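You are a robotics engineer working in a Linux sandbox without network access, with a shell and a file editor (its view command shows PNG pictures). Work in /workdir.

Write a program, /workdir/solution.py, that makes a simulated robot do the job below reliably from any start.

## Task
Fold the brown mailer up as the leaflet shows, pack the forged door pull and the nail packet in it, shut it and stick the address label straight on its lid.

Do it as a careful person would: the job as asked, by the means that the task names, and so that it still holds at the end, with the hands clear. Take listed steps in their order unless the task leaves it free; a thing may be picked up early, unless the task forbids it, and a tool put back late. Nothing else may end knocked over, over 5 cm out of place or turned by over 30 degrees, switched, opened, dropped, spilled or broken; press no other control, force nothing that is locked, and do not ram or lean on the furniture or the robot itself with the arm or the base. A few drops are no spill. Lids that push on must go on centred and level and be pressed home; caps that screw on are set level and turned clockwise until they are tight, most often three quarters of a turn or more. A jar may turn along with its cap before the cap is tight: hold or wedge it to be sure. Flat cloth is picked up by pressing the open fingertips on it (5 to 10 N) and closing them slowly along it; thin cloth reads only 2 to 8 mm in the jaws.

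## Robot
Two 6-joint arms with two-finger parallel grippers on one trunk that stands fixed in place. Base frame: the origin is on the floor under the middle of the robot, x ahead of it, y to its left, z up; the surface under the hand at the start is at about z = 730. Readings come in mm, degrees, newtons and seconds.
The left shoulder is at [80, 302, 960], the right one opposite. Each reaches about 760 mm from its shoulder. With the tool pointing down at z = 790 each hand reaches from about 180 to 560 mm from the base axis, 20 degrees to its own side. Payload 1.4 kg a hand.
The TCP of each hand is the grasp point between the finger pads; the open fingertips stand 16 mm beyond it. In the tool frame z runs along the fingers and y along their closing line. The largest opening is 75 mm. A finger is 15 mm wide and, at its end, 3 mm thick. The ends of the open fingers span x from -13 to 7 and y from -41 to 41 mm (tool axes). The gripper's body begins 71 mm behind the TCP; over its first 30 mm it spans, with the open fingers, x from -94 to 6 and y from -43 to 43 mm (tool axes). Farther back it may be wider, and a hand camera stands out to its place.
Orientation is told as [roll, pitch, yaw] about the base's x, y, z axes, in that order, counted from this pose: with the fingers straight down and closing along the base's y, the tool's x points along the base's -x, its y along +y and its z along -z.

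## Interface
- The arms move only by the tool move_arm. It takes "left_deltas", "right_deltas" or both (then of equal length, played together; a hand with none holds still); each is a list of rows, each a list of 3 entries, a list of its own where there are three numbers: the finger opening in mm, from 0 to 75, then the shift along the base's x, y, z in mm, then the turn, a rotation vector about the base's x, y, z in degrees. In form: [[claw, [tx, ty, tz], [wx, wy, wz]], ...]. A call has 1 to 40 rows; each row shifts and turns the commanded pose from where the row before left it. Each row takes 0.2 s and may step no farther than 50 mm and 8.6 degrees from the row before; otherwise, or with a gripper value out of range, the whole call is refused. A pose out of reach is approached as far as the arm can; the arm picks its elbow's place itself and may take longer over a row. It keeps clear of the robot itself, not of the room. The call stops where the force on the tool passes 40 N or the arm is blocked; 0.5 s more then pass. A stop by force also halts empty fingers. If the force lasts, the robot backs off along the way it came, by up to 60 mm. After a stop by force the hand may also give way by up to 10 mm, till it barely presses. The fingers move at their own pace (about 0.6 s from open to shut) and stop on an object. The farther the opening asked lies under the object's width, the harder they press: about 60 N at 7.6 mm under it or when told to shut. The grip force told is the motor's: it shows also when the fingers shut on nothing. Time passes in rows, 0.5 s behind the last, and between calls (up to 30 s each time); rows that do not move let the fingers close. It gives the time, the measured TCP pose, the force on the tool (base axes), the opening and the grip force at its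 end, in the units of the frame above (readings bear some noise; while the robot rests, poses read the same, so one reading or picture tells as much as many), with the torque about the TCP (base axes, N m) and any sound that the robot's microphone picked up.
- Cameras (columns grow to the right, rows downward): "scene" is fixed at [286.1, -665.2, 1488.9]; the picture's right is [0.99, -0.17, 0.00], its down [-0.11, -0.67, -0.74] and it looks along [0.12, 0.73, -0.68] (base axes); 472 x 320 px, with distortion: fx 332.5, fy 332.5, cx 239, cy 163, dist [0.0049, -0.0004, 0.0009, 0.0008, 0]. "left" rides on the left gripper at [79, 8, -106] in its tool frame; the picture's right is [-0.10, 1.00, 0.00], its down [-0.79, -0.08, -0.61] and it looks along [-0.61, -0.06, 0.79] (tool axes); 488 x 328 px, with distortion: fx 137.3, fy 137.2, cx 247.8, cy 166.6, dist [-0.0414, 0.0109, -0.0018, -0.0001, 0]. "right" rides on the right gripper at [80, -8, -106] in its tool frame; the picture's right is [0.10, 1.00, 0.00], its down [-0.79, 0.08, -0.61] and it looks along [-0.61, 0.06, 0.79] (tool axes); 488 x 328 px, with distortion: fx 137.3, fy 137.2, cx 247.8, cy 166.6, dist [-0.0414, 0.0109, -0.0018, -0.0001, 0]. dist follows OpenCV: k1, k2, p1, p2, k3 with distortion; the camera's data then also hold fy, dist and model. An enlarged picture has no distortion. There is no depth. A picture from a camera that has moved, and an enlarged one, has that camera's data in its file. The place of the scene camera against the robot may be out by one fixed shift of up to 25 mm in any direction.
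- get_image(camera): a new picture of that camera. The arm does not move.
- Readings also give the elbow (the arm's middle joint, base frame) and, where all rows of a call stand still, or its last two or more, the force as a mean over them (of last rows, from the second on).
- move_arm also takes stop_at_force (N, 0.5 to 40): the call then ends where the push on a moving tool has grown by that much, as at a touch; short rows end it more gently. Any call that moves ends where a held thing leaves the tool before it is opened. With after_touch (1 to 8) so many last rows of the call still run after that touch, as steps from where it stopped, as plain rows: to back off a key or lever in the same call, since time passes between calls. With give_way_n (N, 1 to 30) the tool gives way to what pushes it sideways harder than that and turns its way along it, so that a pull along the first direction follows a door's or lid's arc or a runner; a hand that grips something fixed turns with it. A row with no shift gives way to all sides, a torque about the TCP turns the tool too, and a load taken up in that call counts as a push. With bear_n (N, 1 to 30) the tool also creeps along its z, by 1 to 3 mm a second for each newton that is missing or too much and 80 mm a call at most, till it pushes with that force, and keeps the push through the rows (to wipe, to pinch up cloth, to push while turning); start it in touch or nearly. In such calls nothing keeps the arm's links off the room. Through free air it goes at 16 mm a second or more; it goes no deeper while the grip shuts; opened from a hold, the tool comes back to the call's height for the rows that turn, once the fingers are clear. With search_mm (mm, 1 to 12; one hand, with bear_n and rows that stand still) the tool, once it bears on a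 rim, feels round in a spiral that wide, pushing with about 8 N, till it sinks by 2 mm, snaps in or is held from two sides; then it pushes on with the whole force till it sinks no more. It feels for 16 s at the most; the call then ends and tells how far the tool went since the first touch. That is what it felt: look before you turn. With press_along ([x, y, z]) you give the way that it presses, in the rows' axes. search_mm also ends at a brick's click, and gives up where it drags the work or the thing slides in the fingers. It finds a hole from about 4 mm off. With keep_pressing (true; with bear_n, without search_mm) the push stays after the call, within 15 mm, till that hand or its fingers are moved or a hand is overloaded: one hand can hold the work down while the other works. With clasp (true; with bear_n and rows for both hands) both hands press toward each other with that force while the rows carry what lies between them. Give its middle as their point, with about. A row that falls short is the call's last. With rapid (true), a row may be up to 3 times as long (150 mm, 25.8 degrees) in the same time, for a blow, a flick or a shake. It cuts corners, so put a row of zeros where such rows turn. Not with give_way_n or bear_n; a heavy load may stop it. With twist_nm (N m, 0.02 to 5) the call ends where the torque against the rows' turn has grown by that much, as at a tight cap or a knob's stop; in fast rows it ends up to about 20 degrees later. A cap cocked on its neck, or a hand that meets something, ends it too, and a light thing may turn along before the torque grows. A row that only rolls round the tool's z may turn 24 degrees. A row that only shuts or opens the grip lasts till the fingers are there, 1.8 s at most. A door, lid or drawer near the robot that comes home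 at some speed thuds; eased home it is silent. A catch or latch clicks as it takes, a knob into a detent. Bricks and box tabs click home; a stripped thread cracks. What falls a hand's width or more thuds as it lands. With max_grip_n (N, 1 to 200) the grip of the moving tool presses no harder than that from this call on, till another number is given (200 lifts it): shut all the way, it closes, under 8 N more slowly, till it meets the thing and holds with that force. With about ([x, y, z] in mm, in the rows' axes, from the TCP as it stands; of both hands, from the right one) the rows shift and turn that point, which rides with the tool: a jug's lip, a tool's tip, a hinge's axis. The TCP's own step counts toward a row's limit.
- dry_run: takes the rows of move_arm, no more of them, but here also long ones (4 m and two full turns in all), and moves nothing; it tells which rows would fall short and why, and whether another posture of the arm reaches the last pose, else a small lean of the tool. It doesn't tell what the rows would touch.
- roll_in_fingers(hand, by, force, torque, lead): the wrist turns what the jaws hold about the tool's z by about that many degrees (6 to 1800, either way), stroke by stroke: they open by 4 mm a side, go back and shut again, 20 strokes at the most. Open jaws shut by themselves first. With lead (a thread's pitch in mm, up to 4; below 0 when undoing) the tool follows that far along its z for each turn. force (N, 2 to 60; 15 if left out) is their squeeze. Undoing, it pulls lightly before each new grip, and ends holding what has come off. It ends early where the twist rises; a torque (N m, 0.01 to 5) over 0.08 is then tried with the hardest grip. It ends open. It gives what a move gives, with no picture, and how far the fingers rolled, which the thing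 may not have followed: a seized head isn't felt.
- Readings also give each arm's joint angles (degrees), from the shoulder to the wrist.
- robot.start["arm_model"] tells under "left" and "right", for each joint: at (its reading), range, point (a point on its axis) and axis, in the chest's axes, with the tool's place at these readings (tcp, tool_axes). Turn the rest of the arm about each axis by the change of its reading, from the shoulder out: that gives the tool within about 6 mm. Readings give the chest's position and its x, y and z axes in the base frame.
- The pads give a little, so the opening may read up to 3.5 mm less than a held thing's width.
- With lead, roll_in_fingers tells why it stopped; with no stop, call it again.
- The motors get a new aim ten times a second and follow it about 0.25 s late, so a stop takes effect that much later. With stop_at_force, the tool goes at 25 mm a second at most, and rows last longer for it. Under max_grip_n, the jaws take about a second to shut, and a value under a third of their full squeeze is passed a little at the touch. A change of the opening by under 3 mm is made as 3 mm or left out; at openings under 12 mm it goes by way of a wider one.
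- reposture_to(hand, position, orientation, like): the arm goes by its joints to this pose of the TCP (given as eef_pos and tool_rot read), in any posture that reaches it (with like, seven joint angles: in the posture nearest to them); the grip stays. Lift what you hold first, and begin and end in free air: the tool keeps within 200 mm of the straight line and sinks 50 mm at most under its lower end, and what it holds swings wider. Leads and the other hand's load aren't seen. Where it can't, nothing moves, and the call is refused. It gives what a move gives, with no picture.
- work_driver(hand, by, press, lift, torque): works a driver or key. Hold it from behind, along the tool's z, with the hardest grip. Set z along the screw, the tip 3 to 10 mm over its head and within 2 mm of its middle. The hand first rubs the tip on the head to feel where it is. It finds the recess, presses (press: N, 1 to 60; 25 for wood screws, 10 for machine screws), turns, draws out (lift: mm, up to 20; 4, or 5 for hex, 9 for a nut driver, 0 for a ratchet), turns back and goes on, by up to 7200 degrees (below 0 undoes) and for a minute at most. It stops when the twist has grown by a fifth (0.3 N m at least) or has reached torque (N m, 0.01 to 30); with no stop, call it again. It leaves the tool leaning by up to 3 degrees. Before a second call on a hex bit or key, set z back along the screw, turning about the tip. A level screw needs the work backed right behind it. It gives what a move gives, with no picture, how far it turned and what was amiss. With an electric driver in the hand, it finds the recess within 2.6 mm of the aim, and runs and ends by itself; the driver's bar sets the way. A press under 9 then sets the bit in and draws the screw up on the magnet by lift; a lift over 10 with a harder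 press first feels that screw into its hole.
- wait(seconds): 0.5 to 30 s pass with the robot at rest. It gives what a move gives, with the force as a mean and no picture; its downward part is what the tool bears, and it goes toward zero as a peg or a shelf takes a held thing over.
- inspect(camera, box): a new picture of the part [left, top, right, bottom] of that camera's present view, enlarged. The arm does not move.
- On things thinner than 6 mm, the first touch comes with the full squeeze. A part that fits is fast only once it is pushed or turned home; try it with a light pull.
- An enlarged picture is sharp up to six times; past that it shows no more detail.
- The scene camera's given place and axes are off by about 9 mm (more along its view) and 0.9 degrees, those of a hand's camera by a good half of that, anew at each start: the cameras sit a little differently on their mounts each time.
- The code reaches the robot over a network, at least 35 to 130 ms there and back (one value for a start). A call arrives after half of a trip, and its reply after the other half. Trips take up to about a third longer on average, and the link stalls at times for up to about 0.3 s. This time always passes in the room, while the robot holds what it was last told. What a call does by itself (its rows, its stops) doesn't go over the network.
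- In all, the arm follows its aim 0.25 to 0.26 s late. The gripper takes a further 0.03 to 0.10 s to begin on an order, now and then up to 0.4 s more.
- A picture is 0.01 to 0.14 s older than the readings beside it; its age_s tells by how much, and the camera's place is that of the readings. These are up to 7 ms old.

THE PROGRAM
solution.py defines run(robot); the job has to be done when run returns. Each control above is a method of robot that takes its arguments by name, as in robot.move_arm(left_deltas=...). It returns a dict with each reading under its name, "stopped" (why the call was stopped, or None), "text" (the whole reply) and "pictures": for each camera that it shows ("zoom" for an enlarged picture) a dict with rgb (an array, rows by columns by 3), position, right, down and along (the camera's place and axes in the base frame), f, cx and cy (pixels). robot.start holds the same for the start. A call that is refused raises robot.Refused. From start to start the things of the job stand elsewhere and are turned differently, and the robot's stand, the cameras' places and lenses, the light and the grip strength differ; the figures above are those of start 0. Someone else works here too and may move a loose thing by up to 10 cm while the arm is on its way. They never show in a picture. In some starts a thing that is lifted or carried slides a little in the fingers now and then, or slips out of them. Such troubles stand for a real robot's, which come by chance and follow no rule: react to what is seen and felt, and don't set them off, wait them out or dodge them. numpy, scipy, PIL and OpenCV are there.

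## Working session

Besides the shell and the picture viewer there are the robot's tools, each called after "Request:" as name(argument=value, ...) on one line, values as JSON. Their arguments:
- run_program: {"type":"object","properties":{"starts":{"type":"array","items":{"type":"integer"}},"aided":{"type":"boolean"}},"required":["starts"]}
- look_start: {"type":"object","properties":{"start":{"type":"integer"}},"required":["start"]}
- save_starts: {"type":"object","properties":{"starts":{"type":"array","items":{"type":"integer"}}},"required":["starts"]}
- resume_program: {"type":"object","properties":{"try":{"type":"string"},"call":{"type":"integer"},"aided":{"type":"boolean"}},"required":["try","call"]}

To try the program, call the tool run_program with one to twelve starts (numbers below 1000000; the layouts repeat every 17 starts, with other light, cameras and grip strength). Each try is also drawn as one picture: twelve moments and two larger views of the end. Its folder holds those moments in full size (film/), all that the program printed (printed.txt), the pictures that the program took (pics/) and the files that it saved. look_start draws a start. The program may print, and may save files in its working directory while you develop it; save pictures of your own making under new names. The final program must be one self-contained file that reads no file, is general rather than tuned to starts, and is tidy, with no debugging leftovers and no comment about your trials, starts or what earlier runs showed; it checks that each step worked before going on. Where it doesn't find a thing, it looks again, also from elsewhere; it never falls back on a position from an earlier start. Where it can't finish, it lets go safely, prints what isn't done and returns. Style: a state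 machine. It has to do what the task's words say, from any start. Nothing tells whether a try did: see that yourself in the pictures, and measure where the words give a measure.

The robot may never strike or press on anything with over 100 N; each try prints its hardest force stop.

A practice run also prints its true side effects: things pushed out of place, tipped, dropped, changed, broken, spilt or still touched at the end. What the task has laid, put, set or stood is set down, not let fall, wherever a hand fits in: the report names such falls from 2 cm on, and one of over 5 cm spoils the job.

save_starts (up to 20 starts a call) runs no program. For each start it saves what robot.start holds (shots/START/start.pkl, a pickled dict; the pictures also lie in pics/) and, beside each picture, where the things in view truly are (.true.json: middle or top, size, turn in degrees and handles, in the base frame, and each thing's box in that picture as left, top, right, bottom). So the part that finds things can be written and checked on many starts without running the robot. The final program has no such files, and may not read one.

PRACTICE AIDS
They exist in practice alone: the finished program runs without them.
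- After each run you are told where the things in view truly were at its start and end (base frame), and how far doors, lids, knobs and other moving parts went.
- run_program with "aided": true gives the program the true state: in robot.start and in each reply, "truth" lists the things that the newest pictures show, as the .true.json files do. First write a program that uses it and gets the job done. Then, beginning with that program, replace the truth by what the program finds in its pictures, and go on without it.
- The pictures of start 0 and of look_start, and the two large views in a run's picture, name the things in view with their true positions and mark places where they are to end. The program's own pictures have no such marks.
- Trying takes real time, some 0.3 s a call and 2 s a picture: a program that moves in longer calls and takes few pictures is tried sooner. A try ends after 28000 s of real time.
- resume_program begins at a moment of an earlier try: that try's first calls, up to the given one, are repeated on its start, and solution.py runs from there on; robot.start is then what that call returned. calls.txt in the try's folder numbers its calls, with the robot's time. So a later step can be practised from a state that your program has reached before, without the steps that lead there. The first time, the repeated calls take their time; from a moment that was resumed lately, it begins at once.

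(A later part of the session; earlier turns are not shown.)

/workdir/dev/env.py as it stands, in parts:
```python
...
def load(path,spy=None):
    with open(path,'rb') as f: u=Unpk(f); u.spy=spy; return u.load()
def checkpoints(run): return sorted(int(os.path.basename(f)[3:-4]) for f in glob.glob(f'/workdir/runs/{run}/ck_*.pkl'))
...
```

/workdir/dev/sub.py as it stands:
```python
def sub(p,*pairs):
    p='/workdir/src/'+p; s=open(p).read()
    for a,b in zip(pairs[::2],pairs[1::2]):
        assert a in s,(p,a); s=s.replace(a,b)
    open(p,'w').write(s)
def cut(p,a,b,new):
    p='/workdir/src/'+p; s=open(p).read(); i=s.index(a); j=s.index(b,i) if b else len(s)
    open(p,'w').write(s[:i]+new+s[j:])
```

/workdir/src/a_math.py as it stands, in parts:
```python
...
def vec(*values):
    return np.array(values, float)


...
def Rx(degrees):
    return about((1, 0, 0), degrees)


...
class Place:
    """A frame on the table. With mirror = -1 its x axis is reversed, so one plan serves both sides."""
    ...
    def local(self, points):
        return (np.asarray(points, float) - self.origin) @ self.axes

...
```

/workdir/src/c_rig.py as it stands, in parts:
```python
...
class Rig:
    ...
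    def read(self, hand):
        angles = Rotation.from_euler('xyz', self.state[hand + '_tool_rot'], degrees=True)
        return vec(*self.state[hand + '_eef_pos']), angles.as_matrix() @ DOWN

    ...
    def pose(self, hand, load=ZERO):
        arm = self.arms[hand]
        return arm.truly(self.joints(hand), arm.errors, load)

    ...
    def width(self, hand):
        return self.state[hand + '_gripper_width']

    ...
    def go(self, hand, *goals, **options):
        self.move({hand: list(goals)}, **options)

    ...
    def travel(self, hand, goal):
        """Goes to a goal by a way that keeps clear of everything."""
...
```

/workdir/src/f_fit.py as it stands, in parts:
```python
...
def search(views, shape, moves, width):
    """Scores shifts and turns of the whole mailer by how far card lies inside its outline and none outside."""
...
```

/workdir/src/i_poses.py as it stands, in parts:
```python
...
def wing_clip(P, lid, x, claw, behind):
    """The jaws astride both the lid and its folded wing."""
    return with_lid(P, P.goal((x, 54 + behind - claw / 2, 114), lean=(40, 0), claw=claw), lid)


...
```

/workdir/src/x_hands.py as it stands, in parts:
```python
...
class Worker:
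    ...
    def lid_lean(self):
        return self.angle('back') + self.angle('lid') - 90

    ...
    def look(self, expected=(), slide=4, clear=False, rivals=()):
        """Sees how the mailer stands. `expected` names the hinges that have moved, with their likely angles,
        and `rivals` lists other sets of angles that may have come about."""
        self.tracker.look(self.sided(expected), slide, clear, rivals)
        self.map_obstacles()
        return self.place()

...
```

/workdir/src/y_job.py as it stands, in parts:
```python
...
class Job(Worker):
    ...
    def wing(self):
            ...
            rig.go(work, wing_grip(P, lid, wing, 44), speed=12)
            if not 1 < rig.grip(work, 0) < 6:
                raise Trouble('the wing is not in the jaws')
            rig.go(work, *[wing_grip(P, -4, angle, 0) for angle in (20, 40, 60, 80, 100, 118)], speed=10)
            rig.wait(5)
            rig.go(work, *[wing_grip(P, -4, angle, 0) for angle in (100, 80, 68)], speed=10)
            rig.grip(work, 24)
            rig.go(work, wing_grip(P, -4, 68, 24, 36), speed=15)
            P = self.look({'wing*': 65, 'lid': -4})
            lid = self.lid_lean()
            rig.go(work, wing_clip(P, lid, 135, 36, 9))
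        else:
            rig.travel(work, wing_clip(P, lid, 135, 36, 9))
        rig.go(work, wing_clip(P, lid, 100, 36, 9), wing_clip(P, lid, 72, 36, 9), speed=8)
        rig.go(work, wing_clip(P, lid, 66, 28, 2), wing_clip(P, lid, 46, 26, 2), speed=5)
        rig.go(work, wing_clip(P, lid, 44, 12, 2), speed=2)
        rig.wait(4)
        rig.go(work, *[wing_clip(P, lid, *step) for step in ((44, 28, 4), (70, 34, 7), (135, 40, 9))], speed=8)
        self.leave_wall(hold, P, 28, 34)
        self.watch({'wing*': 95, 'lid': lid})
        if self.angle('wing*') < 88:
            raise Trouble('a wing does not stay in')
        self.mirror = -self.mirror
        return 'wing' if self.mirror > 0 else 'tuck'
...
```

```bash
cd /workdir && sed -n 509,655p runs/106_start118/trace.txt | cut -c1-230
```

```text
== wing @630 cpu 355
631 1388s move_arm watch:69/face:78 lF[ 4 -4  3] g74.5 rF[ 0 -1  1] g75.0  
633 1392s move_arm watch:69/face:78 lF[ 4 -2  3] g74.5 rF[4 1 3] g75.0  
#636 watch (381,42,-89) fr90 ba90 li-12 tu9 fe+90 be+90 o+90 t+80 i+99 fe-90 be-90 o-90 t-80 i-99 ERR [-2.8 -1.3  0.7] 0.65 
638 1404s move_arm take_wall:201/approach:189 lF[ 1 -1  1] g74.5 rF[ 1 -1 -3] g33.9  
639 1405s move_arm hold_box:490/take_wall:202 lF[ 1 -1  0] g74.5 rF[-4 -4  0] g33.9  
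640 1406s move_arm hold_box:490/take_wall:203 lF[ 2 -1  1] g74.5 rF[-3 -3  3] g33.9  
641 1408s move_arm hold_box:490/take_wall:204 lF[ 1 -1  1] g74.5 rF[2 1 2] g2.5  
642 1409s move_arm wing:582/hold_box:491 lF[ 2 -1  0] g74.5 rF[ 2  1 16] g2.5  
#645 hold_box (382,42,-89) fr90 ba90 li-13 tu9 fe+90 be+90 o+90 t+80 i+99 fe-90 be-90 o-90 t-80 i-99 ERR [-1.3 -2.   0.3] 0.48 
647 1414s move_arm step:810/wing:585 lF[-8 -1  0] g43.7 rF[ 0  0 16] g2.5  
648 1416s move_arm step:810/wing:586 lF[-7  1  1] g43.7 rF[ 0  1 16] g2.5  
649 1417s move_arm step:810/wing:587 lF[0 0 0] g2.0 rF[ 1 -1 15] g2.5  
650 1422s move_arm step:810/wing:589 lF[-3  4 -2] g2.2 rF[-2 -2 16] g2.5  
651 1427s wait step:810/wing:590 lF[-2  4 -1] g2.0 rF[-2 -2 16] g2.5  
652 1430s move_arm step:810/wing:591 lF[ 5 -4 -2] g2.0 rF[-2 -2 16] g2.5  
653 1431s move_arm step:810/wing:592 lF[ 4 -3 -1] g24.1 rF[ 0 -2 16] g2.5  
654 1432s move_arm step:810/wing:593 lF[ 5 -2 -1] g24.1 rF[-1 -2 16] g2.5  
#657 wing (383,42,-90) fr90 ba90 li-13 tu9 fe+90 be+90 o+90 t+80 i+99 fe-90 be-90 w-68 o-90 t-80 i-99 ERR [-1.8 -2.2  0.5] 0.50 lid:7 
658 1436s move_arm step:810/wing:596 lF[-5 -1 -1] g36.1 rF[-1 -1 15] g2.5  
659 1438s move_arm step:810/wing:599 lF[-5  8  4] g36.1 rF[-2 -2 14] g2.5  
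660 1440s move_arm step:810/wing:600 lF[-1 15  9] g25.5 rF[ 0 -4 15] g2.8  
661 1442s move_arm step:810/wing:601 lF[-2 14 11] g12.9 rF[ 0 -3 16] g2.8  
662 1446s wait step:810/wing:602 lF[-1 14 10] g12.9 rF[-1 -4 17] g2.8  
663 1450s move_arm step:810/wing:603 lF[ 2  0 -1] g40.0 rF[-1 -2 18] g2.5  
664 1451s move_arm wing:604/leave_wall:208 lF[4 0 0] g40.0 rF[-1 -3 -1] g2.5  
665 1453s move_arm wing:604/leave_wall:209 lF[ 1 -1 -2] g40.0 rF[1 0 0] g29.7  
666 1454s move_arm wing:604/leave_wall:210 lF[ 1 -1 -2] g40.0 rF[ 3  4 -1] g29.7  
667 1457s move_arm watch:69/face:78 lF[ 1 -1 -1] g40.0 rF[ 0  0 -3] g75.0  
668 1461s move_arm watch:69/face:78 lF[ 3  1 -1] g75.0 rF[ 0  1 -2] g75.0  
#671 watch (385,37,-92) fr90 ba90 li-11 fe+90 be+90 o+90 t+80 i+99 fe-90 be-90 w-68 o-90 t-80 i-99 ERR [-1.6 -1.9  0.3] 0.67 tuck:9 
TROUBLE wing Trouble('a wing does not stay in')
672 1468s move_arm step:815/let_go:90 lF[-6  1 -1] g75.0 rF[ 1  0 -1] g75.0  
673 1469s move_arm step:815/let_go:90 lF[-5  1 -1] g75.0 rF[ 1  0 -1] g75.0  
== wing @673 cpu 371
674 1471s move_arm watch:69/face:78 lF[-2  0  1] g75.0 rF[ 0 -3  1] g75.0  
676 1473s move_arm watch:69/face:78 lF[ 6 -1  2] g75.0 rF[ 0 -3  0] g75.0  
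#679 watch (385,37,-92) fr90 ba90 li-11 fe+90 be+90 o+90 t+80 i+99 fe-90 be-90 w-68 o-90 t-80 i-99 ERR [-0.6 -0.9  0.3] 0.73 
681 1490s move_arm take_wall:201/approach:189 lF[2 0 0] g75.0 rF[1 0 2] g34.4  
682 1490s move_arm hold_box:490/take_wall:202 lF[2 0 1] g75.0 rF[-3 -4  1] g34.4  
683 1492s move_arm hold_box:490/take_wall:203 lF[2 0 0] g75.0 rF[-3 -4  2] g34.4  
684 1493s move_arm hold_box:490/take_wall:204 lF[2 0 0] g75.0 rF[ 1 -2  4] g2.5  
685 1495s move_arm wing:582/hold_box:491 lF[2 0 1] g75.0 rF[-3 -3 15] g2.5  
#688 hold_box (387,37,-92) fr90 ba91 li-11 fe+90 be+90 o+90 t+80 i+99 fe-90 be-90 w-68 o-90 t-80 i-99 ERR [-1.6 -0.6 -0.3] 0.62 
690 1500s move_arm step:810/wing:598 lF[-8 -1  0] g36.1 rF[-2 -2 15] g2.5  
691 1503s move_arm step:810/wing:599 lF[-7  2  0] g36.1 rF[-2 -2 16] g2.5  
692 1505s move_arm step:810/wing:600 lF[-7  5  0] g25.2 rF[-2 -1 15] g2.5  
693 1506s move_arm step:810/wing:601 lF[-7  2  0] g9.5 rF[-1 -2 15] g2.5  
694 1510s wait step:810/wing:602 lF[-4  1  1] g10.4 rF[-2 -1 15] g2.5  
695 1514s move_arm step:810/wing:603 lF[1 0 1] g40.3 rF[ 0 -1 16] g2.5  
696 1516s move_arm wing:604/leave_wall:208 lF[5 0 0] g40.3 rF[3 1 0] g2.5  
697 1517s move_arm wing:604/leave_wall:209 lF[ 0  0 -1] g40.3 rF[ 2  0 -2] g29.7  
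698 1518s move_arm wing:604/leave_wall:210 lF[-1 -1 -1] g40.3 rF[3 3 0] g29.7  
699 1521s move_arm watch:69/face:78 lF[-1  1 -1] g40.3 rF[ 0 -6 -3] g75.0  
701 1524s move_arm watch:69/face:78 lF[ 3 -1  0] g75.0 rF[-1 -5 -2] g75.0  
#704 watch (388,37,-93) fr90 ba91 li-12 fe+90 be+90 o+90 t+80 i+99 fe-90 be-90 w-97 o-90 t-80 i-99 ERR [-2.  -0.4  0.7] 0.69 
== wing @704 cpu 391
#707 watch (388,37,-93) fr90 ba91 li-12 fe+90 be+90 o+90 t+80 i+99 fe-90 be-90 w-97 o-90 t-80 i-99 ERR [-1.9 -0.4  0.7] 0.70 
709 1539s move_arm take_wall:201/approach:189 lF[-1  0  3] g33.9 rF[ 0 -2  0] g75.0  
710 1540s move_arm hold_box:490/take_wall:202 lF[0 2 3] g33.9 rF[ 0 -2  0] g75.0  
TROUBLE wing OutOfReach('left hand out of reach, approached as far as the arm can')
711 1541s move_arm step:815/let_go:90 lF[-3  1 -1] g52.1 rF[ 0 -1  0] g75.0  
712 1542s move_arm step:815/let_go:96 lF[ 4 -2 -1] g52.1 rF[ 0 -1  1] g75.0  
713 1544s move_arm step:815/let_go:90 lF[ 4 -2 -1] g52.1 rF[1 1 2] g75.0  
== wing @713 cpu 397
715 1545s move_arm watch:69/face:78 lF[ 3 -2 -1] g52.1 rF[2 3 2] g75.0  
717 1549s move_arm watch:69/face:78 lF[-6  4 -3] g75.0 rF[1 3 1] g75.0  
#720 watch (388,37,-93) fr90 ba91 li-12 fe+90 be+90 o+90 t+80 i+99 fe-90 be-90 w-97 o-90 t-80 i-99 ERR [-2.2 -0.6  0.6] 0.71 
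722 1565s move_arm carry:171/retire:198 lF[ 0 -1  1] g75.0 rF[0 2 1] g75.0  
723 1568s move_arm take_wall:201/approach:189 lF[ 0 -1  0] g75.0 rF[-4 -5  1] g34.4  
724 1569s move_arm carry:172/take_wall:202 lF[-1 -1  0] g75.0 rF[ 0 -2  2] g34.4  
725 1570s move_arm carry:172/take_wall:203 lF[-1 -1  0] g75.0 rF[-1 -3  2] g34.4  
726 1572s move_arm carry:172/take_wall:204 lF[-1 -2  0] g75.0 rF[-3 -6  4] g2.5  
727 1574s move_arm station:116/carry:173 lF[-1 -2  1] g75.0 rF[ 2 -1  4] g2.5  
728 1574s move_arm carry:176/leave_wall:208 lF[ 0 -1  0] g75.0 rF[3 1 5] g2.5  
729 1576s move_arm carry:176/leave_wall:209 lF[-1 -1  1] g75.0 rF[-1 -3  2] g29.4  
730 1577s move_arm carry:176/leave_wall:210 lF[-1 -1  1] g75.0 rF[ 0  2 -4] g29.4  
731 1579s move_arm watch:69/face:78 lF[-2 -2  0] g75.0 rF[ 1  3 -1] g75.0  
733 1583s move_arm watch:69/face:78 lF[ 6 -1  2] g75.0 rF[2 3 0] g75.0  
#736 watch (361,55,-90) fr90 ba91 li-12 fe+90 be+90 o+90 t+80 i+99 fe-90 be-90 w-97 o-90 t-80 i-99 ERR [-2.3 -1.2 -0.3] 0.74 
738 1597s move_arm approach:187/retire:198 lF[ 2 -1  1] g75.0 rF[ 1  0 -1] g75.0  
739 1601s move_arm take_wall:201/approach:189 lF[0 0 3] g33.6 rF[ 1  1 -1] g75.0  
740 1602s move_arm hold_box:490/take_wall:202 lF[0 0 2] g33.6 rF[0 0 0] g75.0  
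741 1604s move_arm hold_box:490/take_wall:203 lF[0 2 2] g33.6 rF[ 0 -1  0] g75.0  
742 1605s move_arm hold_box:490/take_wall:204 lF[0 2 5] g2.5 rF[ 0 -1  0] g75.0  
743 1606s move_arm wing:582/hold_box:491 lF[ 0 -4 14] g2.5 rF[ 1  0 -1] g75.0  
#746 hold_box (361,54,-90) fr90 ba90 li-12 fe+90 be+90 o+90 t+80 i+99 fe-90 be-90 w-97 o-90 t-80 i-99 ERR [-1.4 -1.6 -0.3] 0.50 
747 1611s move_arm step:810/wing:585 lF[ 0 -1 13] g2.5 rF[-3 -1  2] g44.0  
748 1612s move_arm step:810/wing:586 lF[ 0 -2 14] g2.5 rF[-8 -2  0] g44.0  
749 1614s move_arm step:810/wing:587 lF[-1 -1 15] g2.5 rF[-7 -1  0] g2.2  
750 1618s move_arm step:810/wing:589 lF[2 0 7] g2.5 rF[-4 -1  5] g2.2  
751 1624s wait step:810/wing:590 lF[ 0  1 13] g2.5 rF[-2 -1  4] g2.2  
752 1626s move_arm step:810/wing:591 lF[-1  1 12] g2.5 rF[0 1 5] g2.2  
753 1628s move_arm step:810/wing:592 lF[-1  2 12] g2.5 rF[1 0 0] g24.1  
754 1630s move_arm step:810/wing:593 lF[-1  2 12] g2.5 rF[ 4  3 -1] g24.1  
#757 wing (365,53,-90) fr90 ba90 li-12 fe+90 be+90 w+67 o+90 t+80 i+99 fe-90 be-90 w-97 o-90 t-80 i-99 ERR [-2.5 -0.1  0.3] 0.57 wing+:-9 
758 1634s move_arm step:810/wing:596 lF[-1  0 11] g2.5 rF[-6  0  1] g36.1  
759 1636s move_arm step:810/wing:599 lF[-1  0 11] g2.5 rF[-6 -5  2] g36.1  
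760 1638s move_arm step:810/wing:600 lF[ 1  3 11] g2.5 rF[ -2 -14   6] g25.5  
761 1639s move_arm step:810/wing:601 lF[ 1  2 13] g2.5 rF[ -6 -13   7] g12.9  
762 1644s wait step:810/wing:602 lF[ 1  3 14] g2.5 rF[ -3 -11   6] g12.9  
763 1648s move_arm step:810/wing:603 lF[ 1  3 14] g2.5 rF[ 7  2 -1] g40.3  
764 1649s move_arm wing:604/leave_wall:208 lF[ 5 -1 -4] g2.5 rF[ 5  1 -2] g40.3  
765 1650s move_arm wing:604/leave_wall:209 lF[ 4 -1  0] g29.7 rF[ 5  2 -2] g40.3  
766 1651s move_arm wing:604/leave_wall:210 lF[-1  0 -3] g29.7 rF[ 4  2 -1] g40.3  
768 1656s move_arm watch:69/face:78 lF[ 1 -1 -2] g29.7 rF[2 1 0] g75.0  
770 1665s move_arm watch:69/face:78 lF[ 0 -1 -2] g75.0 rF[ 0 -1 -2] g75.0  
#773 watch (366,56,-88) fr90 ba90 li-11 fe+90 be+90 w+67 o+90 t+80 i+99 fe-90 be-90 w-97 o-90 t-80 i-99 ERR [-1.4 -0.9  0.4] 0.75 
TROUBLE wing Trouble('a wing does not stay in')
774 1672s move_arm step:815/let_go:90 lF[-2 -1  1] g75.0 rF[ 0 -1 -1] g75.0  
775 1673s move_arm step:815/let_go:96 lF[-1  0 -3] g75.0 rF[ 0 -1 -1] g75.0  
776 1674s move_arm step:815/let_go:90 lF[ 0 -1 -2] g75.0 rF[-3 -2 -1] g75.0  
== wing @776 cpu 431
778 1678s move_arm watch:69/face:78 lF[ 0 -1 -2] g75.0 rF[-3 -1 -3] g75.0  
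779 1682s move_arm watch:69/face:78 lF[-5 -2  0] g75.0 rF[-2 -1 -2] g75.0  
#782 watch (366,56,-88) fr90 ba91 li-11 fe+90 be+90 w+67 o+90 t+80 i+99 fe-90 be-90 w-97 o-90 t-80 i-99 ERR [-2.  -1.5  0.5] 0.81 
783 1703s move_arm carry:171/retire:198 lF[ 2  0 -3] g75.0 rF[ 0  0 -1] g75.0  
784 1705s move_arm take_wall:201/approach:189 lF[ 1  0 -2] g75.0 rF[-4 -6  0] g33.9  
785 1706s move_arm carry:172/take_wall:202 lF[ 2  0 -1] g75.0 rF[ 0 -1  3] g33.9  
786 1707s move_arm carry:172/take_wall:203 lF[ 2  0 -3] g75.0 rF[ 1 -1  3] g33.9  
787 1708s move_arm carry:172/take_wall:204 lF[ 1  0 -1] g75.0 rF[-4 -7  2] g2.5  
788 1710s move_arm station:116/carry:173 lF[ 2  1 -1] g75.0 rF[1 0 1] g2.5  
789 1711s move_arm carry:176/leave_wall:208 lF[ 2  1 -1] g75.0 rF[0 1 2] g2.5  
790 1712s move_arm carry:176/leave_wall:209 lF[ 2  2 -2] g75.0 rF[2 2 0] g29.4  
791 1713s move_arm carry:176/leave_wall:210 lF[ 2  1 -1] g75.0 rF[ 0  1 -3] g29.4  
792 1716s move_arm watch:69/face:78 lF[ 2  1 -1] g75.0 rF[-2 -1 -4] g75.0  
794 1720s move_arm watch:69/face:78 lF[ 4 -3  2] g75.0 rF[ 0  1 -1] g75.0  
#797 watch (353,30,-90) fr90 ba91 li-11 fe+90 be+90 w+67 o+90 t+80 i+99 fe-90 be-90 w-97 o-90 t-80 i-99 ERR [-2.1 -1.5  0.5] 0.73 
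799 1729s move_arm take_wall:201/approach:189 lF[0 0 2] g34.4 rF[ 0  1 -1] g75.0  
800 1730s move_arm hold_box:490/take_wall:202 lF[1 1 2] g34.4 rF[ 0  1 -1] g75.0  
801 1731s move_arm hold_box:490/take_wall:203 lF[-2  2  2] g34.4 rF[ 0  1 -1] g75.0  
802 1732s move_arm hold_box:490/take_wall:204 lF[4 0 2] g2.5 rF[ 1  1 -1] g75.0  
803 1734s move_arm wing:582/hold_box:491 lF[-3  3 12] g2.5 rF[ 0  0 -1] g75.0  
#806 hold_box (353,29,-89) fr90 ba91 li-11 fe+90 be+90 w+67 o+90 t+80 i+99 fe-90 be-90 w-97 o-90 t-80 i-99 ERR [-1.9 -1.   0. ] 0.72 
807 1739s move_arm step:810/wing:598 lF[-2  1 13] g2.5 rF[-2  0  2] g36.1  
808 1741s move_arm step:810/wing:599 lF[-2  1 12] g2.5 rF[-6 -3  0] g36.1  
809 1743s move_arm step:810/wing:600 lF[-1  1 12] g2.5 rF[-5 -6  0] g25.2  
810 1745s move_arm step:810/wing:601 lF[-2  2 12] g2.5 rF[-5 -3 -1] g9.5  
811 1750s wait step:810/wing:602 lF[-2  1 12] g2.5 rF[-5 -3  0] g11.8  
812 1753s move_arm step:810/wing:603 lF[-1  2 13] g2.5 rF[ 6  2 -2] g39.8  
813 1755s move_arm wing:604/leave_wall:208 lF[ 4 -1 -3] g2.5 rF[ 5  1 -1] g39.8  
814 1756s move_arm wing:604/leave_wall:209 lF[0 0 0] g29.7 rF[ 5  2 -2] g39.8  
815 1758s move_arm wing:604/leave_wall:210 lF[ 0 -1 -4] g29.7 rF[ 6  2 -2] g39.8  
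816 1761s move_arm watch:69/face:78 lF[ 0  0 -3] g75.0 rF[ 4  0 -1] g39.8  
818 1765s move_arm watch:69/face:78 lF[ 2  0 -2] g75.0 rF[3 2 0] g74.8  
#821 watch (352,30,-88) fr90 ba91 li-12 fe+90 be+90 w+94 o+90 t+80 i+99 fe-90 be-90 w-97 o-90 t-80 i-99 ERR [-2.4 -1.9 -0.1] 0.69 
== tuck @821 cpu 459
```

```bash
cd /workdir && export OMP_NUM_THREADS=1 && cat > dev/wq.py <<'EOF'
"""fingertips in the leaning lid's frame during each wing clip: python3 dev/wq.py RUN..."""
import sys; ARGS=sys.argv[1:]; sys.argv=sys.argv[:1]
exec(open('/workdir/dev/env.py').read())
import re
for run in ARGS:
    M={m['n']:m for m in pickle.load(open(f'/workdir/runs/{run}/moves.pkl','rb'))}
    job=load(f'/workdir/runs/{run}/ck_{checkpoints(run)[-1]}.pkl')['job']; rig=job.rig
    K=pickle.load(open(f'/workdir/runs/{run}/looks.pkl','rb'))
    L=open(f'/workdir/runs/{run}/trace.txt').read().split('\n')
    for i,l in enumerate(L):
        if re.search(r'wait .*wing:602',l):
            n=int(l.split()[0])
            k=[k for k in K if k['n']<n][-1]; P=Place(k['true'],k['true'][2])
            prev=[x for x in L[:i] if x.startswith('#')][-1]; nxt=[x for x in L[i:] if x.startswith('#')][0]
            lid=int(re.search(r'li(-?\d+)',prev).group(1)) if re.search(r' li(-?\d+)',prev) else 0
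            h='left' if float(re.findall(r'g([\d.]+)',l)[-2])>6 else 'right'
            out=[]
            for j in (n-3,n-2,n-1):
                rig.state=M[j]['r']; p,R=rig.pose(h)
                T=[P.local(p+R@vec(1,s*rig.width(h)/2,16)) for s in (1,-1)]
                T=[Rx(-lid)@(t-vec(0,54,52.3))+vec(0,54,52.3) for t in T]
                T=sorted(T,key=lambda t:t[1])
                F=P.axes.T@np.array(M[j]['r'][h+'_wrist_force'])
                out.append('x%3d y%3d|%3d z%3d Fy%3d'%(abs(T[0][0]),T[0][1],T[1][1],T[0][2],F[1]))
            print(run[4:],h[0],'lid',lid,re.findall(r' w[+-]\d+',prev),'->',re.findall(r' w[+-]\d+',nxt),' ; '.join(out),prev.split(']')[-1][5:])
EOF
python3 dev/wq.py 106_start117 106_start118 106_start126 106_start127 106_start128 106_start129 106_start130 106_start131 106_start133 106_start135 106_start139 106_start141
```

```text
start117 l lid -4 [' w-68'] -> [' w-94'] x 73 y 25| 61 z111 Fy -6 ; x 51 y 31| 56 z110 Fy -4 ; x 48 y 45| 57 z110 Fy -6  
start117 r lid -5 [' w+68', ' w-94'] -> [' w+95', ' w-94'] x 74 y 22| 59 z112 Fy -7 ; x 50 y 28| 53 z111 Fy -7 ; x 48 y 42| 54 z112 Fy -7  
start118 l lid -13 [' w-68'] -> [' w-68'] x 76 y 20| 56 z108 Fy -4 ; x 62 y 36| 61 z110 Fy  0 ; x 62 y 47| 60 z112 Fy -2  lid:7 
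start118 l lid -11 [' w-68'] -> [' w-97'] x 72 y 23| 59 z113 Fy -7 ; x 49 y 30| 56 z111 Fy -6 ; x 46 y 45| 54 z111 Fy -7  
start118 r lid -12 [' w+67', ' w-97'] -> [' w+67', ' w-97'] x 77 y 20| 56 z109 Fy -5 ; x 64 y 31| 57 z108 Fy -1 ; x 63 y 42| 55 z109 Fy -5  wing+:-9 
start118 r lid -11 [' w+67', ' w-97'] -> [' w+94', ' w-97'] x 75 y 22| 58 z112 Fy -6 ; x 53 y 29| 54 z110 Fy -4 ; x 51 y 44| 53 z111 Fy -5  
start126 l lid -4 [' w-69'] -> [' w-97'] x 72 y 26| 62 z113 Fy -8 ; x 49 y 31| 56 z112 Fy -6 ; x 46 y 46| 58 z111 Fy -7  
start126 r lid -5 [' w+68', ' w-97'] -> [' w+94', ' w-97'] x 75 y 23| 59 z112 Fy -7 ; x 51 y 28| 53 z110 Fy -5 ; x 48 y 42| 54 z110 Fy -7  
start127 l lid -4 [' w-67'] -> [' w-96'] x 73 y 23| 59 z112 Fy -4 ; x 51 y 30| 56 z110 Fy -5 ; x 49 y 46| 57 z111 Fy -7  
start127 r lid -4 [' w+68', ' w-96'] -> [' w+96', ' w-96'] x 73 y 26| 62 z113 Fy -5 ; x 50 y 30| 55 z110 Fy -6 ; x 47 y 46| 56 z112 Fy -7  
start128 l lid -3 [' w-68'] -> [' w-97'] x 73 y 28| 64 z114 Fy -6 ; x 51 y 33| 58 z112 Fy -5 ; x 48 y 47| 58 z112 Fy -7  
start128 r lid -4 [' w+68', ' w-97'] -> [' w+94', ' w-97'] x 72 y 23| 59 z113 Fy  0 ; x 48 y 29| 55 z111 Fy -6 ; x 45 y 42| 54 z113 Fy  2  
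start129 l lid -3 [' w-68'] -> [' w-96'] x 72 y 27| 63 z111 Fy -4 ; x 49 y 31| 56 z110 Fy -6 ; x 46 y 46| 56 z110 Fy -8  
start129 r lid -3 [' w+67', ' w-96'] -> [' w+96', ' w-96'] x 76 y 23| 59 z111 Fy -2 ; x 53 y 28| 53 z110 Fy -6 ; x 51 y 43| 54 z110 Fy -9  
start130 l lid -3 [' w-68'] -> [' w-97'] x 72 y 28| 64 z114 Fy -7 ; x 49 y 31| 57 z113 Fy -6 ; x 47 y 47| 57 z113 Fy -6  
start130 r lid -3 [' w+68', ' w-97'] -> [' w+97', ' w-97'] x 75 y 27| 63 z113 Fy -5 ; x 51 y 30| 55 z112 Fy -6 ; x 48 y 45| 56 z113 Fy -7  
start131 l lid -3 [' w-68'] -> [' w-96'] x 71 y 22| 58 z116 Fy -5 ; x 48 y 28| 53 z114 Fy -6 ; x 45 y 43| 55 z114 Fy -7  
start131 r lid -3 [' w+68', ' w-96'] -> [' w+96', ' w-96'] x 75 y 24| 60 z113 Fy -7 ; x 51 y 27| 53 z111 Fy -7 ; x 49 y 42| 54 z111 Fy -8  
start133 l lid -8 [' w-67'] -> [' w-96'] x 75 y 22| 58 z110 Fy  6 ; x 51 y 28| 53 z111 Fy -6 ; x 47 y 41| 53 z112 Fy -6  
start133 r lid -7 [' w+67', ' w-96'] -> [' w+97', ' w-95'] x 72 y 25| 61 z111 Fy -8 ; x 51 y 28| 54 z110 Fy -6 ; x 48 y 43| 53 z111 Fy -7  
start135 l lid -3 [' w-68'] -> [' w-97'] x 71 y 24| 60 z113 Fy -7 ; x 50 y 29| 55 z111 Fy -6 ; x 47 y 44| 54 z112 Fy -6  
start135 r lid -5 [' w+68', ' w-97'] -> [' w+95', ' w-97'] x 75 y 21| 58 z112 Fy -6 ; x 51 y 26| 52 z110 Fy -6 ; x 48 y 40| 52 z111 Fy -7  
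start139 l lid 0 [' w-66'] -> [' w-94'] x 75 y 27| 63 z115 Fy -6 ; x 54 y 30| 55 z113 Fy -6 ; x 51 y 45| 57 z113 Fy -7  
start139 r lid 0 [' w+68', ' w-94'] -> [' w+96', ' w-94'] x 74 y 28| 64 z115 Fy -6 ; x 48 y 34| 59 z113 Fy -7 ; x 46 y 46| 58 z112 Fy -7  
start141 l lid -3 [' w-67'] -> [' w-97'] x 72 y 25| 61 z115 Fy -7 ; x 50 y 30| 56 z113 Fy -2 ; x 46 y 45| 56 z113 Fy -1  
start141 r lid -3 [' w+68', ' w-97'] -> [' w+97', ' w-97'] x 76 y 26| 62 z111 Fy -6 ; x 52 y 31| 56 z110 Fy -6 ; x 49 y 46| 56 z110 Fy -7  
```

```bash
cd /workdir && export OMP_NUM_THREADS=1 && cp -r src old/src_106 && python3 - <<'EOF'
exec(open('/workdir/dev/sub.py').read())
sub('y_job.py',
"""            P = self.look({'wing*': 65, 'lid': -4})
            lid = self.lid_lean()
            rig.go(work, wing_clip(P, lid, 135, 36, 9))
        else:
            rig.travel(work, wing_clip(P, lid, 135, 36, 9))
        rig.go(work, wing_clip(P, lid, 100, 36, 9), wing_clip(P, lid, 72, 36, 9), speed=8)
        rig.go(work, wing_clip(P, lid, 66, 28, 2), wing_clip(P, lid, 46, 26, 2), speed=5)
""",
"""            P = self.look({'wing*': 65, 'lid': min(lid, -3)})
            lid = self.lid_lean()
            rig.go(work, wing_clip(P, lid, 135, 41, 14))
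        else:
            rig.travel(work, wing_clip(P, lid, 135, 41, 14))
        rig.go(work, wing_clip(P, lid, 100, 41, 14), wing_clip(P, lid, 70, 41, 14), speed=8)
        rig.go(work, wing_clip(P, lid, 62, 32, 6), wing_clip(P, lid, 46, 26, 2), speed=5)
""")
EOF
grep -n "wing_clip" src/*.py; sed -n '/def wing_poses/,/^$/p' src/i_poses.py; sed -n '/    def look(/,/^    def [a-z_]*(self/p' src/x_hands.py
```

```text
src/i_poses.py:94:def wing_clip(P, lid, x, claw, behind):
src/i_poses.py:177:            wing_grip(P, -4, 68, 24, 36), wing_clip(P, 0, 44, 28, 2), wing_clip(P, 0, 135, 40, 9)]
src/y_job.py:258:            rig.go(work, wing_clip(P, lid, 135, 41, 14))
src/y_job.py:260:            rig.travel(work, wing_clip(P, lid, 135, 41, 14))
src/y_job.py:261:        rig.go(work, wing_clip(P, lid, 100, 41, 14), wing_clip(P, lid, 70, 41, 14), speed=8)
src/y_job.py:262:        rig.go(work, wing_clip(P, lid, 62, 32, 6), wing_clip(P, lid, 46, 26, 2), speed=5)
src/y_job.py:263:        rig.go(work, wing_clip(P, lid, 44, 12, 2), speed=2)
src/y_job.py:265:        rig.go(work, *[wing_clip(P, lid, *step) for step in ((44, 28, 4), (70, 34, 7), (135, 40, 9))], speed=8)
def wing_poses(P):
    work = [*[wing_grip(P, lid, 0, 44, 50) for lid in (-14, 4)], *[wing_grip(P, -4, wing, 0) for wing in (0, 60, 118)],
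            wing_grip(P, -4, 68, 24, 36), wing_clip(P, 0, 44, 28, 2), wing_clip(P, 0, 135, 40, 9)]
    return [(goal, clamp(P, 28)) for goal in work]

    def look(self, expected=(), slide=4, clear=False, rivals=()):
        """Sees how the mailer stands. `expected` names the hinges that have moved, with their likely angles,
        and `rivals` lists other sets of angles that may have come about."""
        self.tracker.look(self.sided(expected), slide, clear, rivals)
        self.map_obstacles()
        return self.place()

    def map_obstacles(self, without=None):
```

```bash
cd /workdir && export OMP_NUM_THREADS=1 && cat b && STOP=tuck TRUTH=0 ./b 106_start118 630
```

```text
#!/bin/bash
# ./b [RUN CALL] ; env STOP=state, TRUTH=0/1 (act on the true mailer shape), JOB=files of the job (default src/[x-z]*.py)
cd /workdir; cat src/[a-w]*.py > solution.py; J0=$(wc -l < solution.py); cat ${JOB:-src/[xy]*.py} >> solution.py; J1=$(wc -l < solution.py); cat dev/h.py >> solution.py
if [ -n "$1" ]; then echo "RESUME=('$1',$2)" >> solution.py; else echo "RESUME=None" >> solution.py; fi
echo "RES='$RES'; GOTO='$GOTO'; STOP='$STOP'; TRUTH=${TRUTH:-0}; SNAP=(${SNAP}); TRIES=${TRIES:-99}; JOB0=$J0; JOB1=$((J1+1))" >> solution.py; python3 dev/lint.py solution.py; python3 -c "import ast;ast.parse(open('solution.py').read())"
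undefined T0 in save
undefined T0 in run
```

Request:
resume_program(try="106_start118", call=630, aided=true)

```text
start 118: the program ran to its end; ended at 1534 s after 81 calls; force stops 0; side effects: none; picture: runs/107_start118/film.png
truly, at the start (base frame, mm): brown mailer middle [261.0, 25.0, 731.0], turned -63.0 degrees; forged door pull middle [476.0, 294.0, 744.0], turned -105.0 degrees; brown mailer inside top [265.0, 27.0, 733.0], turned -63.0 degrees; nail packet middle [251.0, 351.0, 739.0], turned -64.0 degrees; address label middle [367.0, -215.0, 805.0], turned -92.0 degrees; brown mailer right outer wall middle [312.0, -77.0, 731.0], turned to -0.0 degrees (shut 90.0, open 0.0); brown mailer front wall middle [190.0, -10.0, 731.0], turned to 0.0 degrees (shut 90.0, open 0.0); brown mailer back wall middle [332.0, 61.0, 731.0], turned to -0.0 degrees (shut 90.0, open 0.0); brown mailer right front ear middle [240.0, -107.0, 731.0], turned to -0.0 degrees (shut 90.0, open 0.0); brown mailer right wall top middle [325.0, -102.0, 731.0], turned to 0.0 degrees (shut 90.0, open 0.0); brown mailer right back ear middle [380.0, -37.0, 731.0], turned to 0.0 degrees (shut 90.0, open 0.0); brown mailer right inner wall middle [338.0, -128.0, 731.0], turned to 0.0 degrees (shut 90.0, open 0.0); brown mailer left outer wall middle [210.0, 127.0, 731.0], turned to -0.0 degrees (shut 90.0, open 0.0); brown mailer left front ear middle [143.0, 87.0, 731.0], turned to -0.0 degrees (shut 90.0, open 0.0); brown mailer left back ear middle [283.0, 157.0, 731.0], turned to 0.0 degrees (shut 90.0, open 0.0); brown mailer lid middle [402.0, 96.0, 731.0], turned to -0.0 degrees (shut 90.0, open 0.0)
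truly, at the end (base frame, mm): brown mailer middle [383.0, 43.0, 731.0], turned -88.0 degrees; forged door pull middle [357.0, 40.0, 747.0], turned 92.0 degrees; brown mailer inside top [387.0, 43.0, 733.0], turned -88.0 degrees; nail packet middle [400.0, 43.0, 742.0], turned -89.0 degrees; address label middle [367.0, -215.0, 805.0], turned -92.0 degrees; brown mailer tuck flap middle [466.0, 45.0, 906.0], turned to -0.1 degrees (shut 90.0, open 0.0); brown mailer left lid wing middle [430.0, 120.0, 839.0], turned to 95.1 degrees (shut 90.0, open 0.0); brown mailer right lid wing middle [434.0, -30.0, 839.0], turned to 96.9 degrees (shut 90.0, open 0.0); brown mailer lid middle [449.0, 45.0, 834.0], turned to -13.6 degrees (shut 90.0, open 0.0); brown mailer left wall top middle [381.0, 128.0, 783.0], turned to 80.3 degrees (shut 90.0, open 0.0); brown mailer right wall top middle [386.0, -42.0, 783.0], turned to 80.4 degrees (shut 90.0, open 0.0); brown mailer left inner wall middle [381.0, 124.0, 759.0], turned to 98.8 degrees (shut 90.0, open 0.0); brown mailer left outer wall middle [381.0, 131.0, 757.0], turned to 89.5 degrees (shut 90.0, open 0.0); brown mailer left back ear middle [411.0, 129.0, 756.0], turned to 89.5 degrees (shut 90.0, open 0.0); brown mailer left front ear middle [350.0, 127.0, 756.0], turned to 89.5 degrees (shut 90.0, open 0.0); brown mailer right inner wall middle [386.0, -38.0, 759.0], turned to 98.7 degrees (shut 90.0, open 0.0)
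truly, parts that move: brown mailer right outer wall turns from 90 (shut) to 0 (open) degrees: -0 at the start, -0 to 90.6 on the way, 89.5 at the end; brown mailer front wall turns from 90 (shut) to 0 (open) degrees: 0 at the start, -0.1 to 159.3 on the way, 89.5 at the end; brown mailer back wall turns from 90 (shut) to 0 (open) degrees: -0 at the start, -1.2 to 157 on the way, 90.3 at the end; brown mailer right front ear turns from 90 (shut) to 0 (open) degrees: -0 at the start, -73.7 to 143.3 on the way, 89.5 at the end; brown mailer right wall top turns from 90 (shut) to 0 (open) degrees: 0 at the start, -0.1 to 99.5 on the way, 80.4 at the end; brown mailer right back ear turns from 90 (shut) to 0 (open) degrees: 0 at the start, -61.4 to 140.4 on the way, 89.5 at the end; brown mailer right inner wall turns from 90 (shut) to 0 (open) degrees: 0 at the start, 0 to 108.6 on the way, 98.7 at the end; brown mailer left outer wall turns from 90 (shut) to 0 (open) degrees: -0 at the start, -0 to 90.6 on the way, 89.5 at the end
tuck @711 cpu 32 wall 249
```

```bash
cd /workdir && export OMP_NUM_THREADS=1 && grep -E "==|TROUBLE|wing:60[0-2]|wing:599" runs/107_start118/trace.txt | cut -c1-150; ./final; awk 'length>120' solution.py; wc -l solution.py; grep -nE "truth|peek|log\(|open\(|pickle|start ?[0-9]|debug|TODO" solution.py; grep -n "print(" solution.py; cp solution.py old/final_108.py; cp -r src old/src_108
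```

```text
== wing @630 cpu 2
659 1434s move_arm step:810/wing:599 lF[-7  3  0] g41.2 rF[-1 -2 14] g2.5  
660 1436s move_arm step:810/wing:600 lF[-7  4 -1] g26.3 rF[-1  0 14] g2.5  
661 1438s move_arm step:810/wing:601 lF[-8  3  1] g12.3 rF[-2  0 14] g2.5  
662 1443s wait step:810/wing:602 lF[-6  3  0] g12.3 rF[ 0 -1 13] g2.5  
== wing @671 cpu 18
697 1508s move_arm step:810/wing:599 lF[ 0  0 12] g2.5 rF[-8 -5  0] g41.2  
698 1510s move_arm step:810/wing:600 lF[ 0  0 12] g2.5 rF[-7 -6  0] g26.3  
699 1512s move_arm step:810/wing:601 lF[ 1  0 13] g2.5 rF[-7 -3  0] g10.1  
700 1516s wait step:810/wing:602 lF[ 0  1 12] g2.5 rF[5 1 0] g10.4  
== tuck @711 cpu 32
unused local back in cover
unused local i in play
unused local free in press
unused local count in __init__
unused local score in find
unused local band in find
unused local side in find
unused local k in find
unused local kernel in genexpr
unused local behind in furniture
unused local rim in assess
unused local hands in assess
unused local points in look
unused local grips in carry
unused local origin in carry
unused local arm in carry
unused local height in carry
unused local z in push_flap
unused globals ['EAR', 'run']
unused methods []
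long lines []
2450 solution.py
2450 solution.py
644:        red, green, blue = np.log(cv2.GaussianBlur(self.rgb.astype(np.float32), (0, 0), 0.8) + 2).transpose(2, 0, 1)
2409:            print(f'{state}: {trouble.args[0]}')
2450:        print('not done:', '; '.join(part for part, following in PARTS.items() if following not in states))
```

```bash
cd /workdir && sed -n 1,60p solution.py; echo ...; sed -n '/^class Job/,/def survey/p' solution.py | head -60; echo ...; tail -75 solution.py
```

```text
from collections import Counter, namedtuple
from contextlib import suppress
from copy import copy
from itertools import chain, product

import cv2
import numpy as np
from scipy import ndimage
from scipy.spatial import cKDTree
from scipy.spatial.transform import Rotation

TABLE = 730.0
HANDS = ('left', 'right')
CAMERAS = (*HANDS, 'scene')
OTHER = {'left': 'right', 'right': 'left'}
SIDE = {'left': 1, 'right': -1}
UP = np.array([0.0, 0.0, 1.0])
DOWN = np.diag([-1.0, 1.0, -1.0])
ZERO = np.zeros(3)
NOTHING = np.zeros((0, 3))


class Trouble(Exception):
    """A step did not go as it should. A second argument names the state to go back to."""


class NoWay(Trouble):
    """A hand's way is not free."""


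class OutOfReach(Trouble):
    """An arm does not get as far as a pose."""


def vec(*values):
    return np.array(values, float)


def norm(v):
    return np.sqrt(dot(v, v))


def dot(a, b):
    return np.einsum('...i,...i->...', a, b)


def unit(v):
    return v / np.maximum(norm(v), 1e-9)[..., None]


def apply(R, v):
    return np.einsum('...ij,...j->...i', R, v)


def inverse(R):
    return np.swapaxes(R, -1, -2)


def sin(degrees):
    return np.sin(np.radians(degrees))
...
class Job(Worker):
    """The state machine. Each state looks first, does what is left of its step, checks it and names the next."""

    FIRST = 'survey'
    pinch = None

    def survey(self):
...
    def rub(self, hand, P, xs):
        """Presses on the lid at one x after another, and stays down at the last."""
        for x in xs:
            here = P.local(self.rig.tip(hand))[0]
            self.rig.go(hand, dab(P, here, 13), dab(P, x, 13), speed=8)
            self.rig.go(hand, dab(P, x, 3), dab(P, x, 2, 8), speed=4)

    def smooth_label(self):
        helper, P = OTHER[self.pinch.hand], self.place()
        if self.attempt:
            self.approach({helper: dab(P, 12, 40)})
        self.rub(helper, P, (12, 26, 38, -16, -38))
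        self.rig.go(helper, dab(P, -38, 45), speed=12)
        return 'check_label'

    def check_label(self):
        helper, P = OTHER[self.pinch.hand], self.place()
        self.retire(self.pinch.hand)
        self.face(helper, P.world((0, 0, LID)), 230, azimuth(-P.axes[:, 0]) + (0, 50, -50)[self.attempt % 3], 70)
        P = self.look(slide=8)
        seen = self.label_over(helper, P, 'stuck label', lambda points: 0 * points + LID)
        if not seen or norm(seen.xy - P.xy) > 12 or abs(wrap(seen.yaw - P.yaw)) > 6:
            raise Trouble('the label is not seen straight in the middle of the lid')
        return 'done'

    def step(self, state):
        """Runs a state and gives the next. After a trouble it lets go, and as a rule gives the same state again.
        The attempts are counted anew only where the job has got farther than before."""
        if self.tracker:
            self.tracker.in_play = [self.hinge(name) for name in IN_PLAY.get(state, ())]
        try:
            following = getattr(self, state)()
        except (Trouble, ValueError, self.rig.robot.Refused) as trouble:
            print(f'{state}: {trouble.args[0]}')
            self.attempt, self.unsure = self.attempt + 1, True
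            self.let_go()
            if self.attempt >= ATTEMPTS:
                return 'give_up'
            if self.bench and (self.attempt % 2 == 0 or isinstance(trouble, OutOfReach)):
                self.bench.shunned.append(self.place().xy)
            return trouble.args[1] if isinstance(trouble, Trouble) and trouble.args[1:] else state
        mark = state, following, self.mirror, len(self.packed)
        if mark not in self.reached:
            self.reached.add(mark)
            self.attempt, self.bench.shunned = 0, []
        return following

    def give_up(self):
        """Sets down what a hand still carries, and takes both hands away."""
        rig = self.rig
        for hand in [h for h in HANDS if len(rig.cargo[h])]:
            with suppress(Trouble):
                rig.go(hand, rig.goal[hand]._replace(p=vec(*rig.tip(hand)[:2], TABLE + 8)), speed=5, stop_at_force=12)
            rig.grip(hand, min(75, rig.width(hand) + 15))
            rig.cargo[hand] = NOTHING
        self.let_go()
        for hand in HANDS:
            with suppress(Trouble):
                self.retire(hand)


# ---------------------------------------------------------------- the program

# The parts of the job, each with the state that follows it.
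PARTS = {'folding the mailer up': 'pack', 'packing the nail packet and the door pull': 'wing',
         'shutting the mailer': 'take_label', 'sticking the label on': 'done'}


def run(robot):
    job, states = Job(robot), [Job.FIRST]
    while states[-1] not in ('done', 'give_up'):
        states.append(job.step(states[-1]))
    if states[-1] == 'give_up':
        job.give_up()
        print('not done:', '; '.join(part for part, following in PARTS.items() if following not in states))
```

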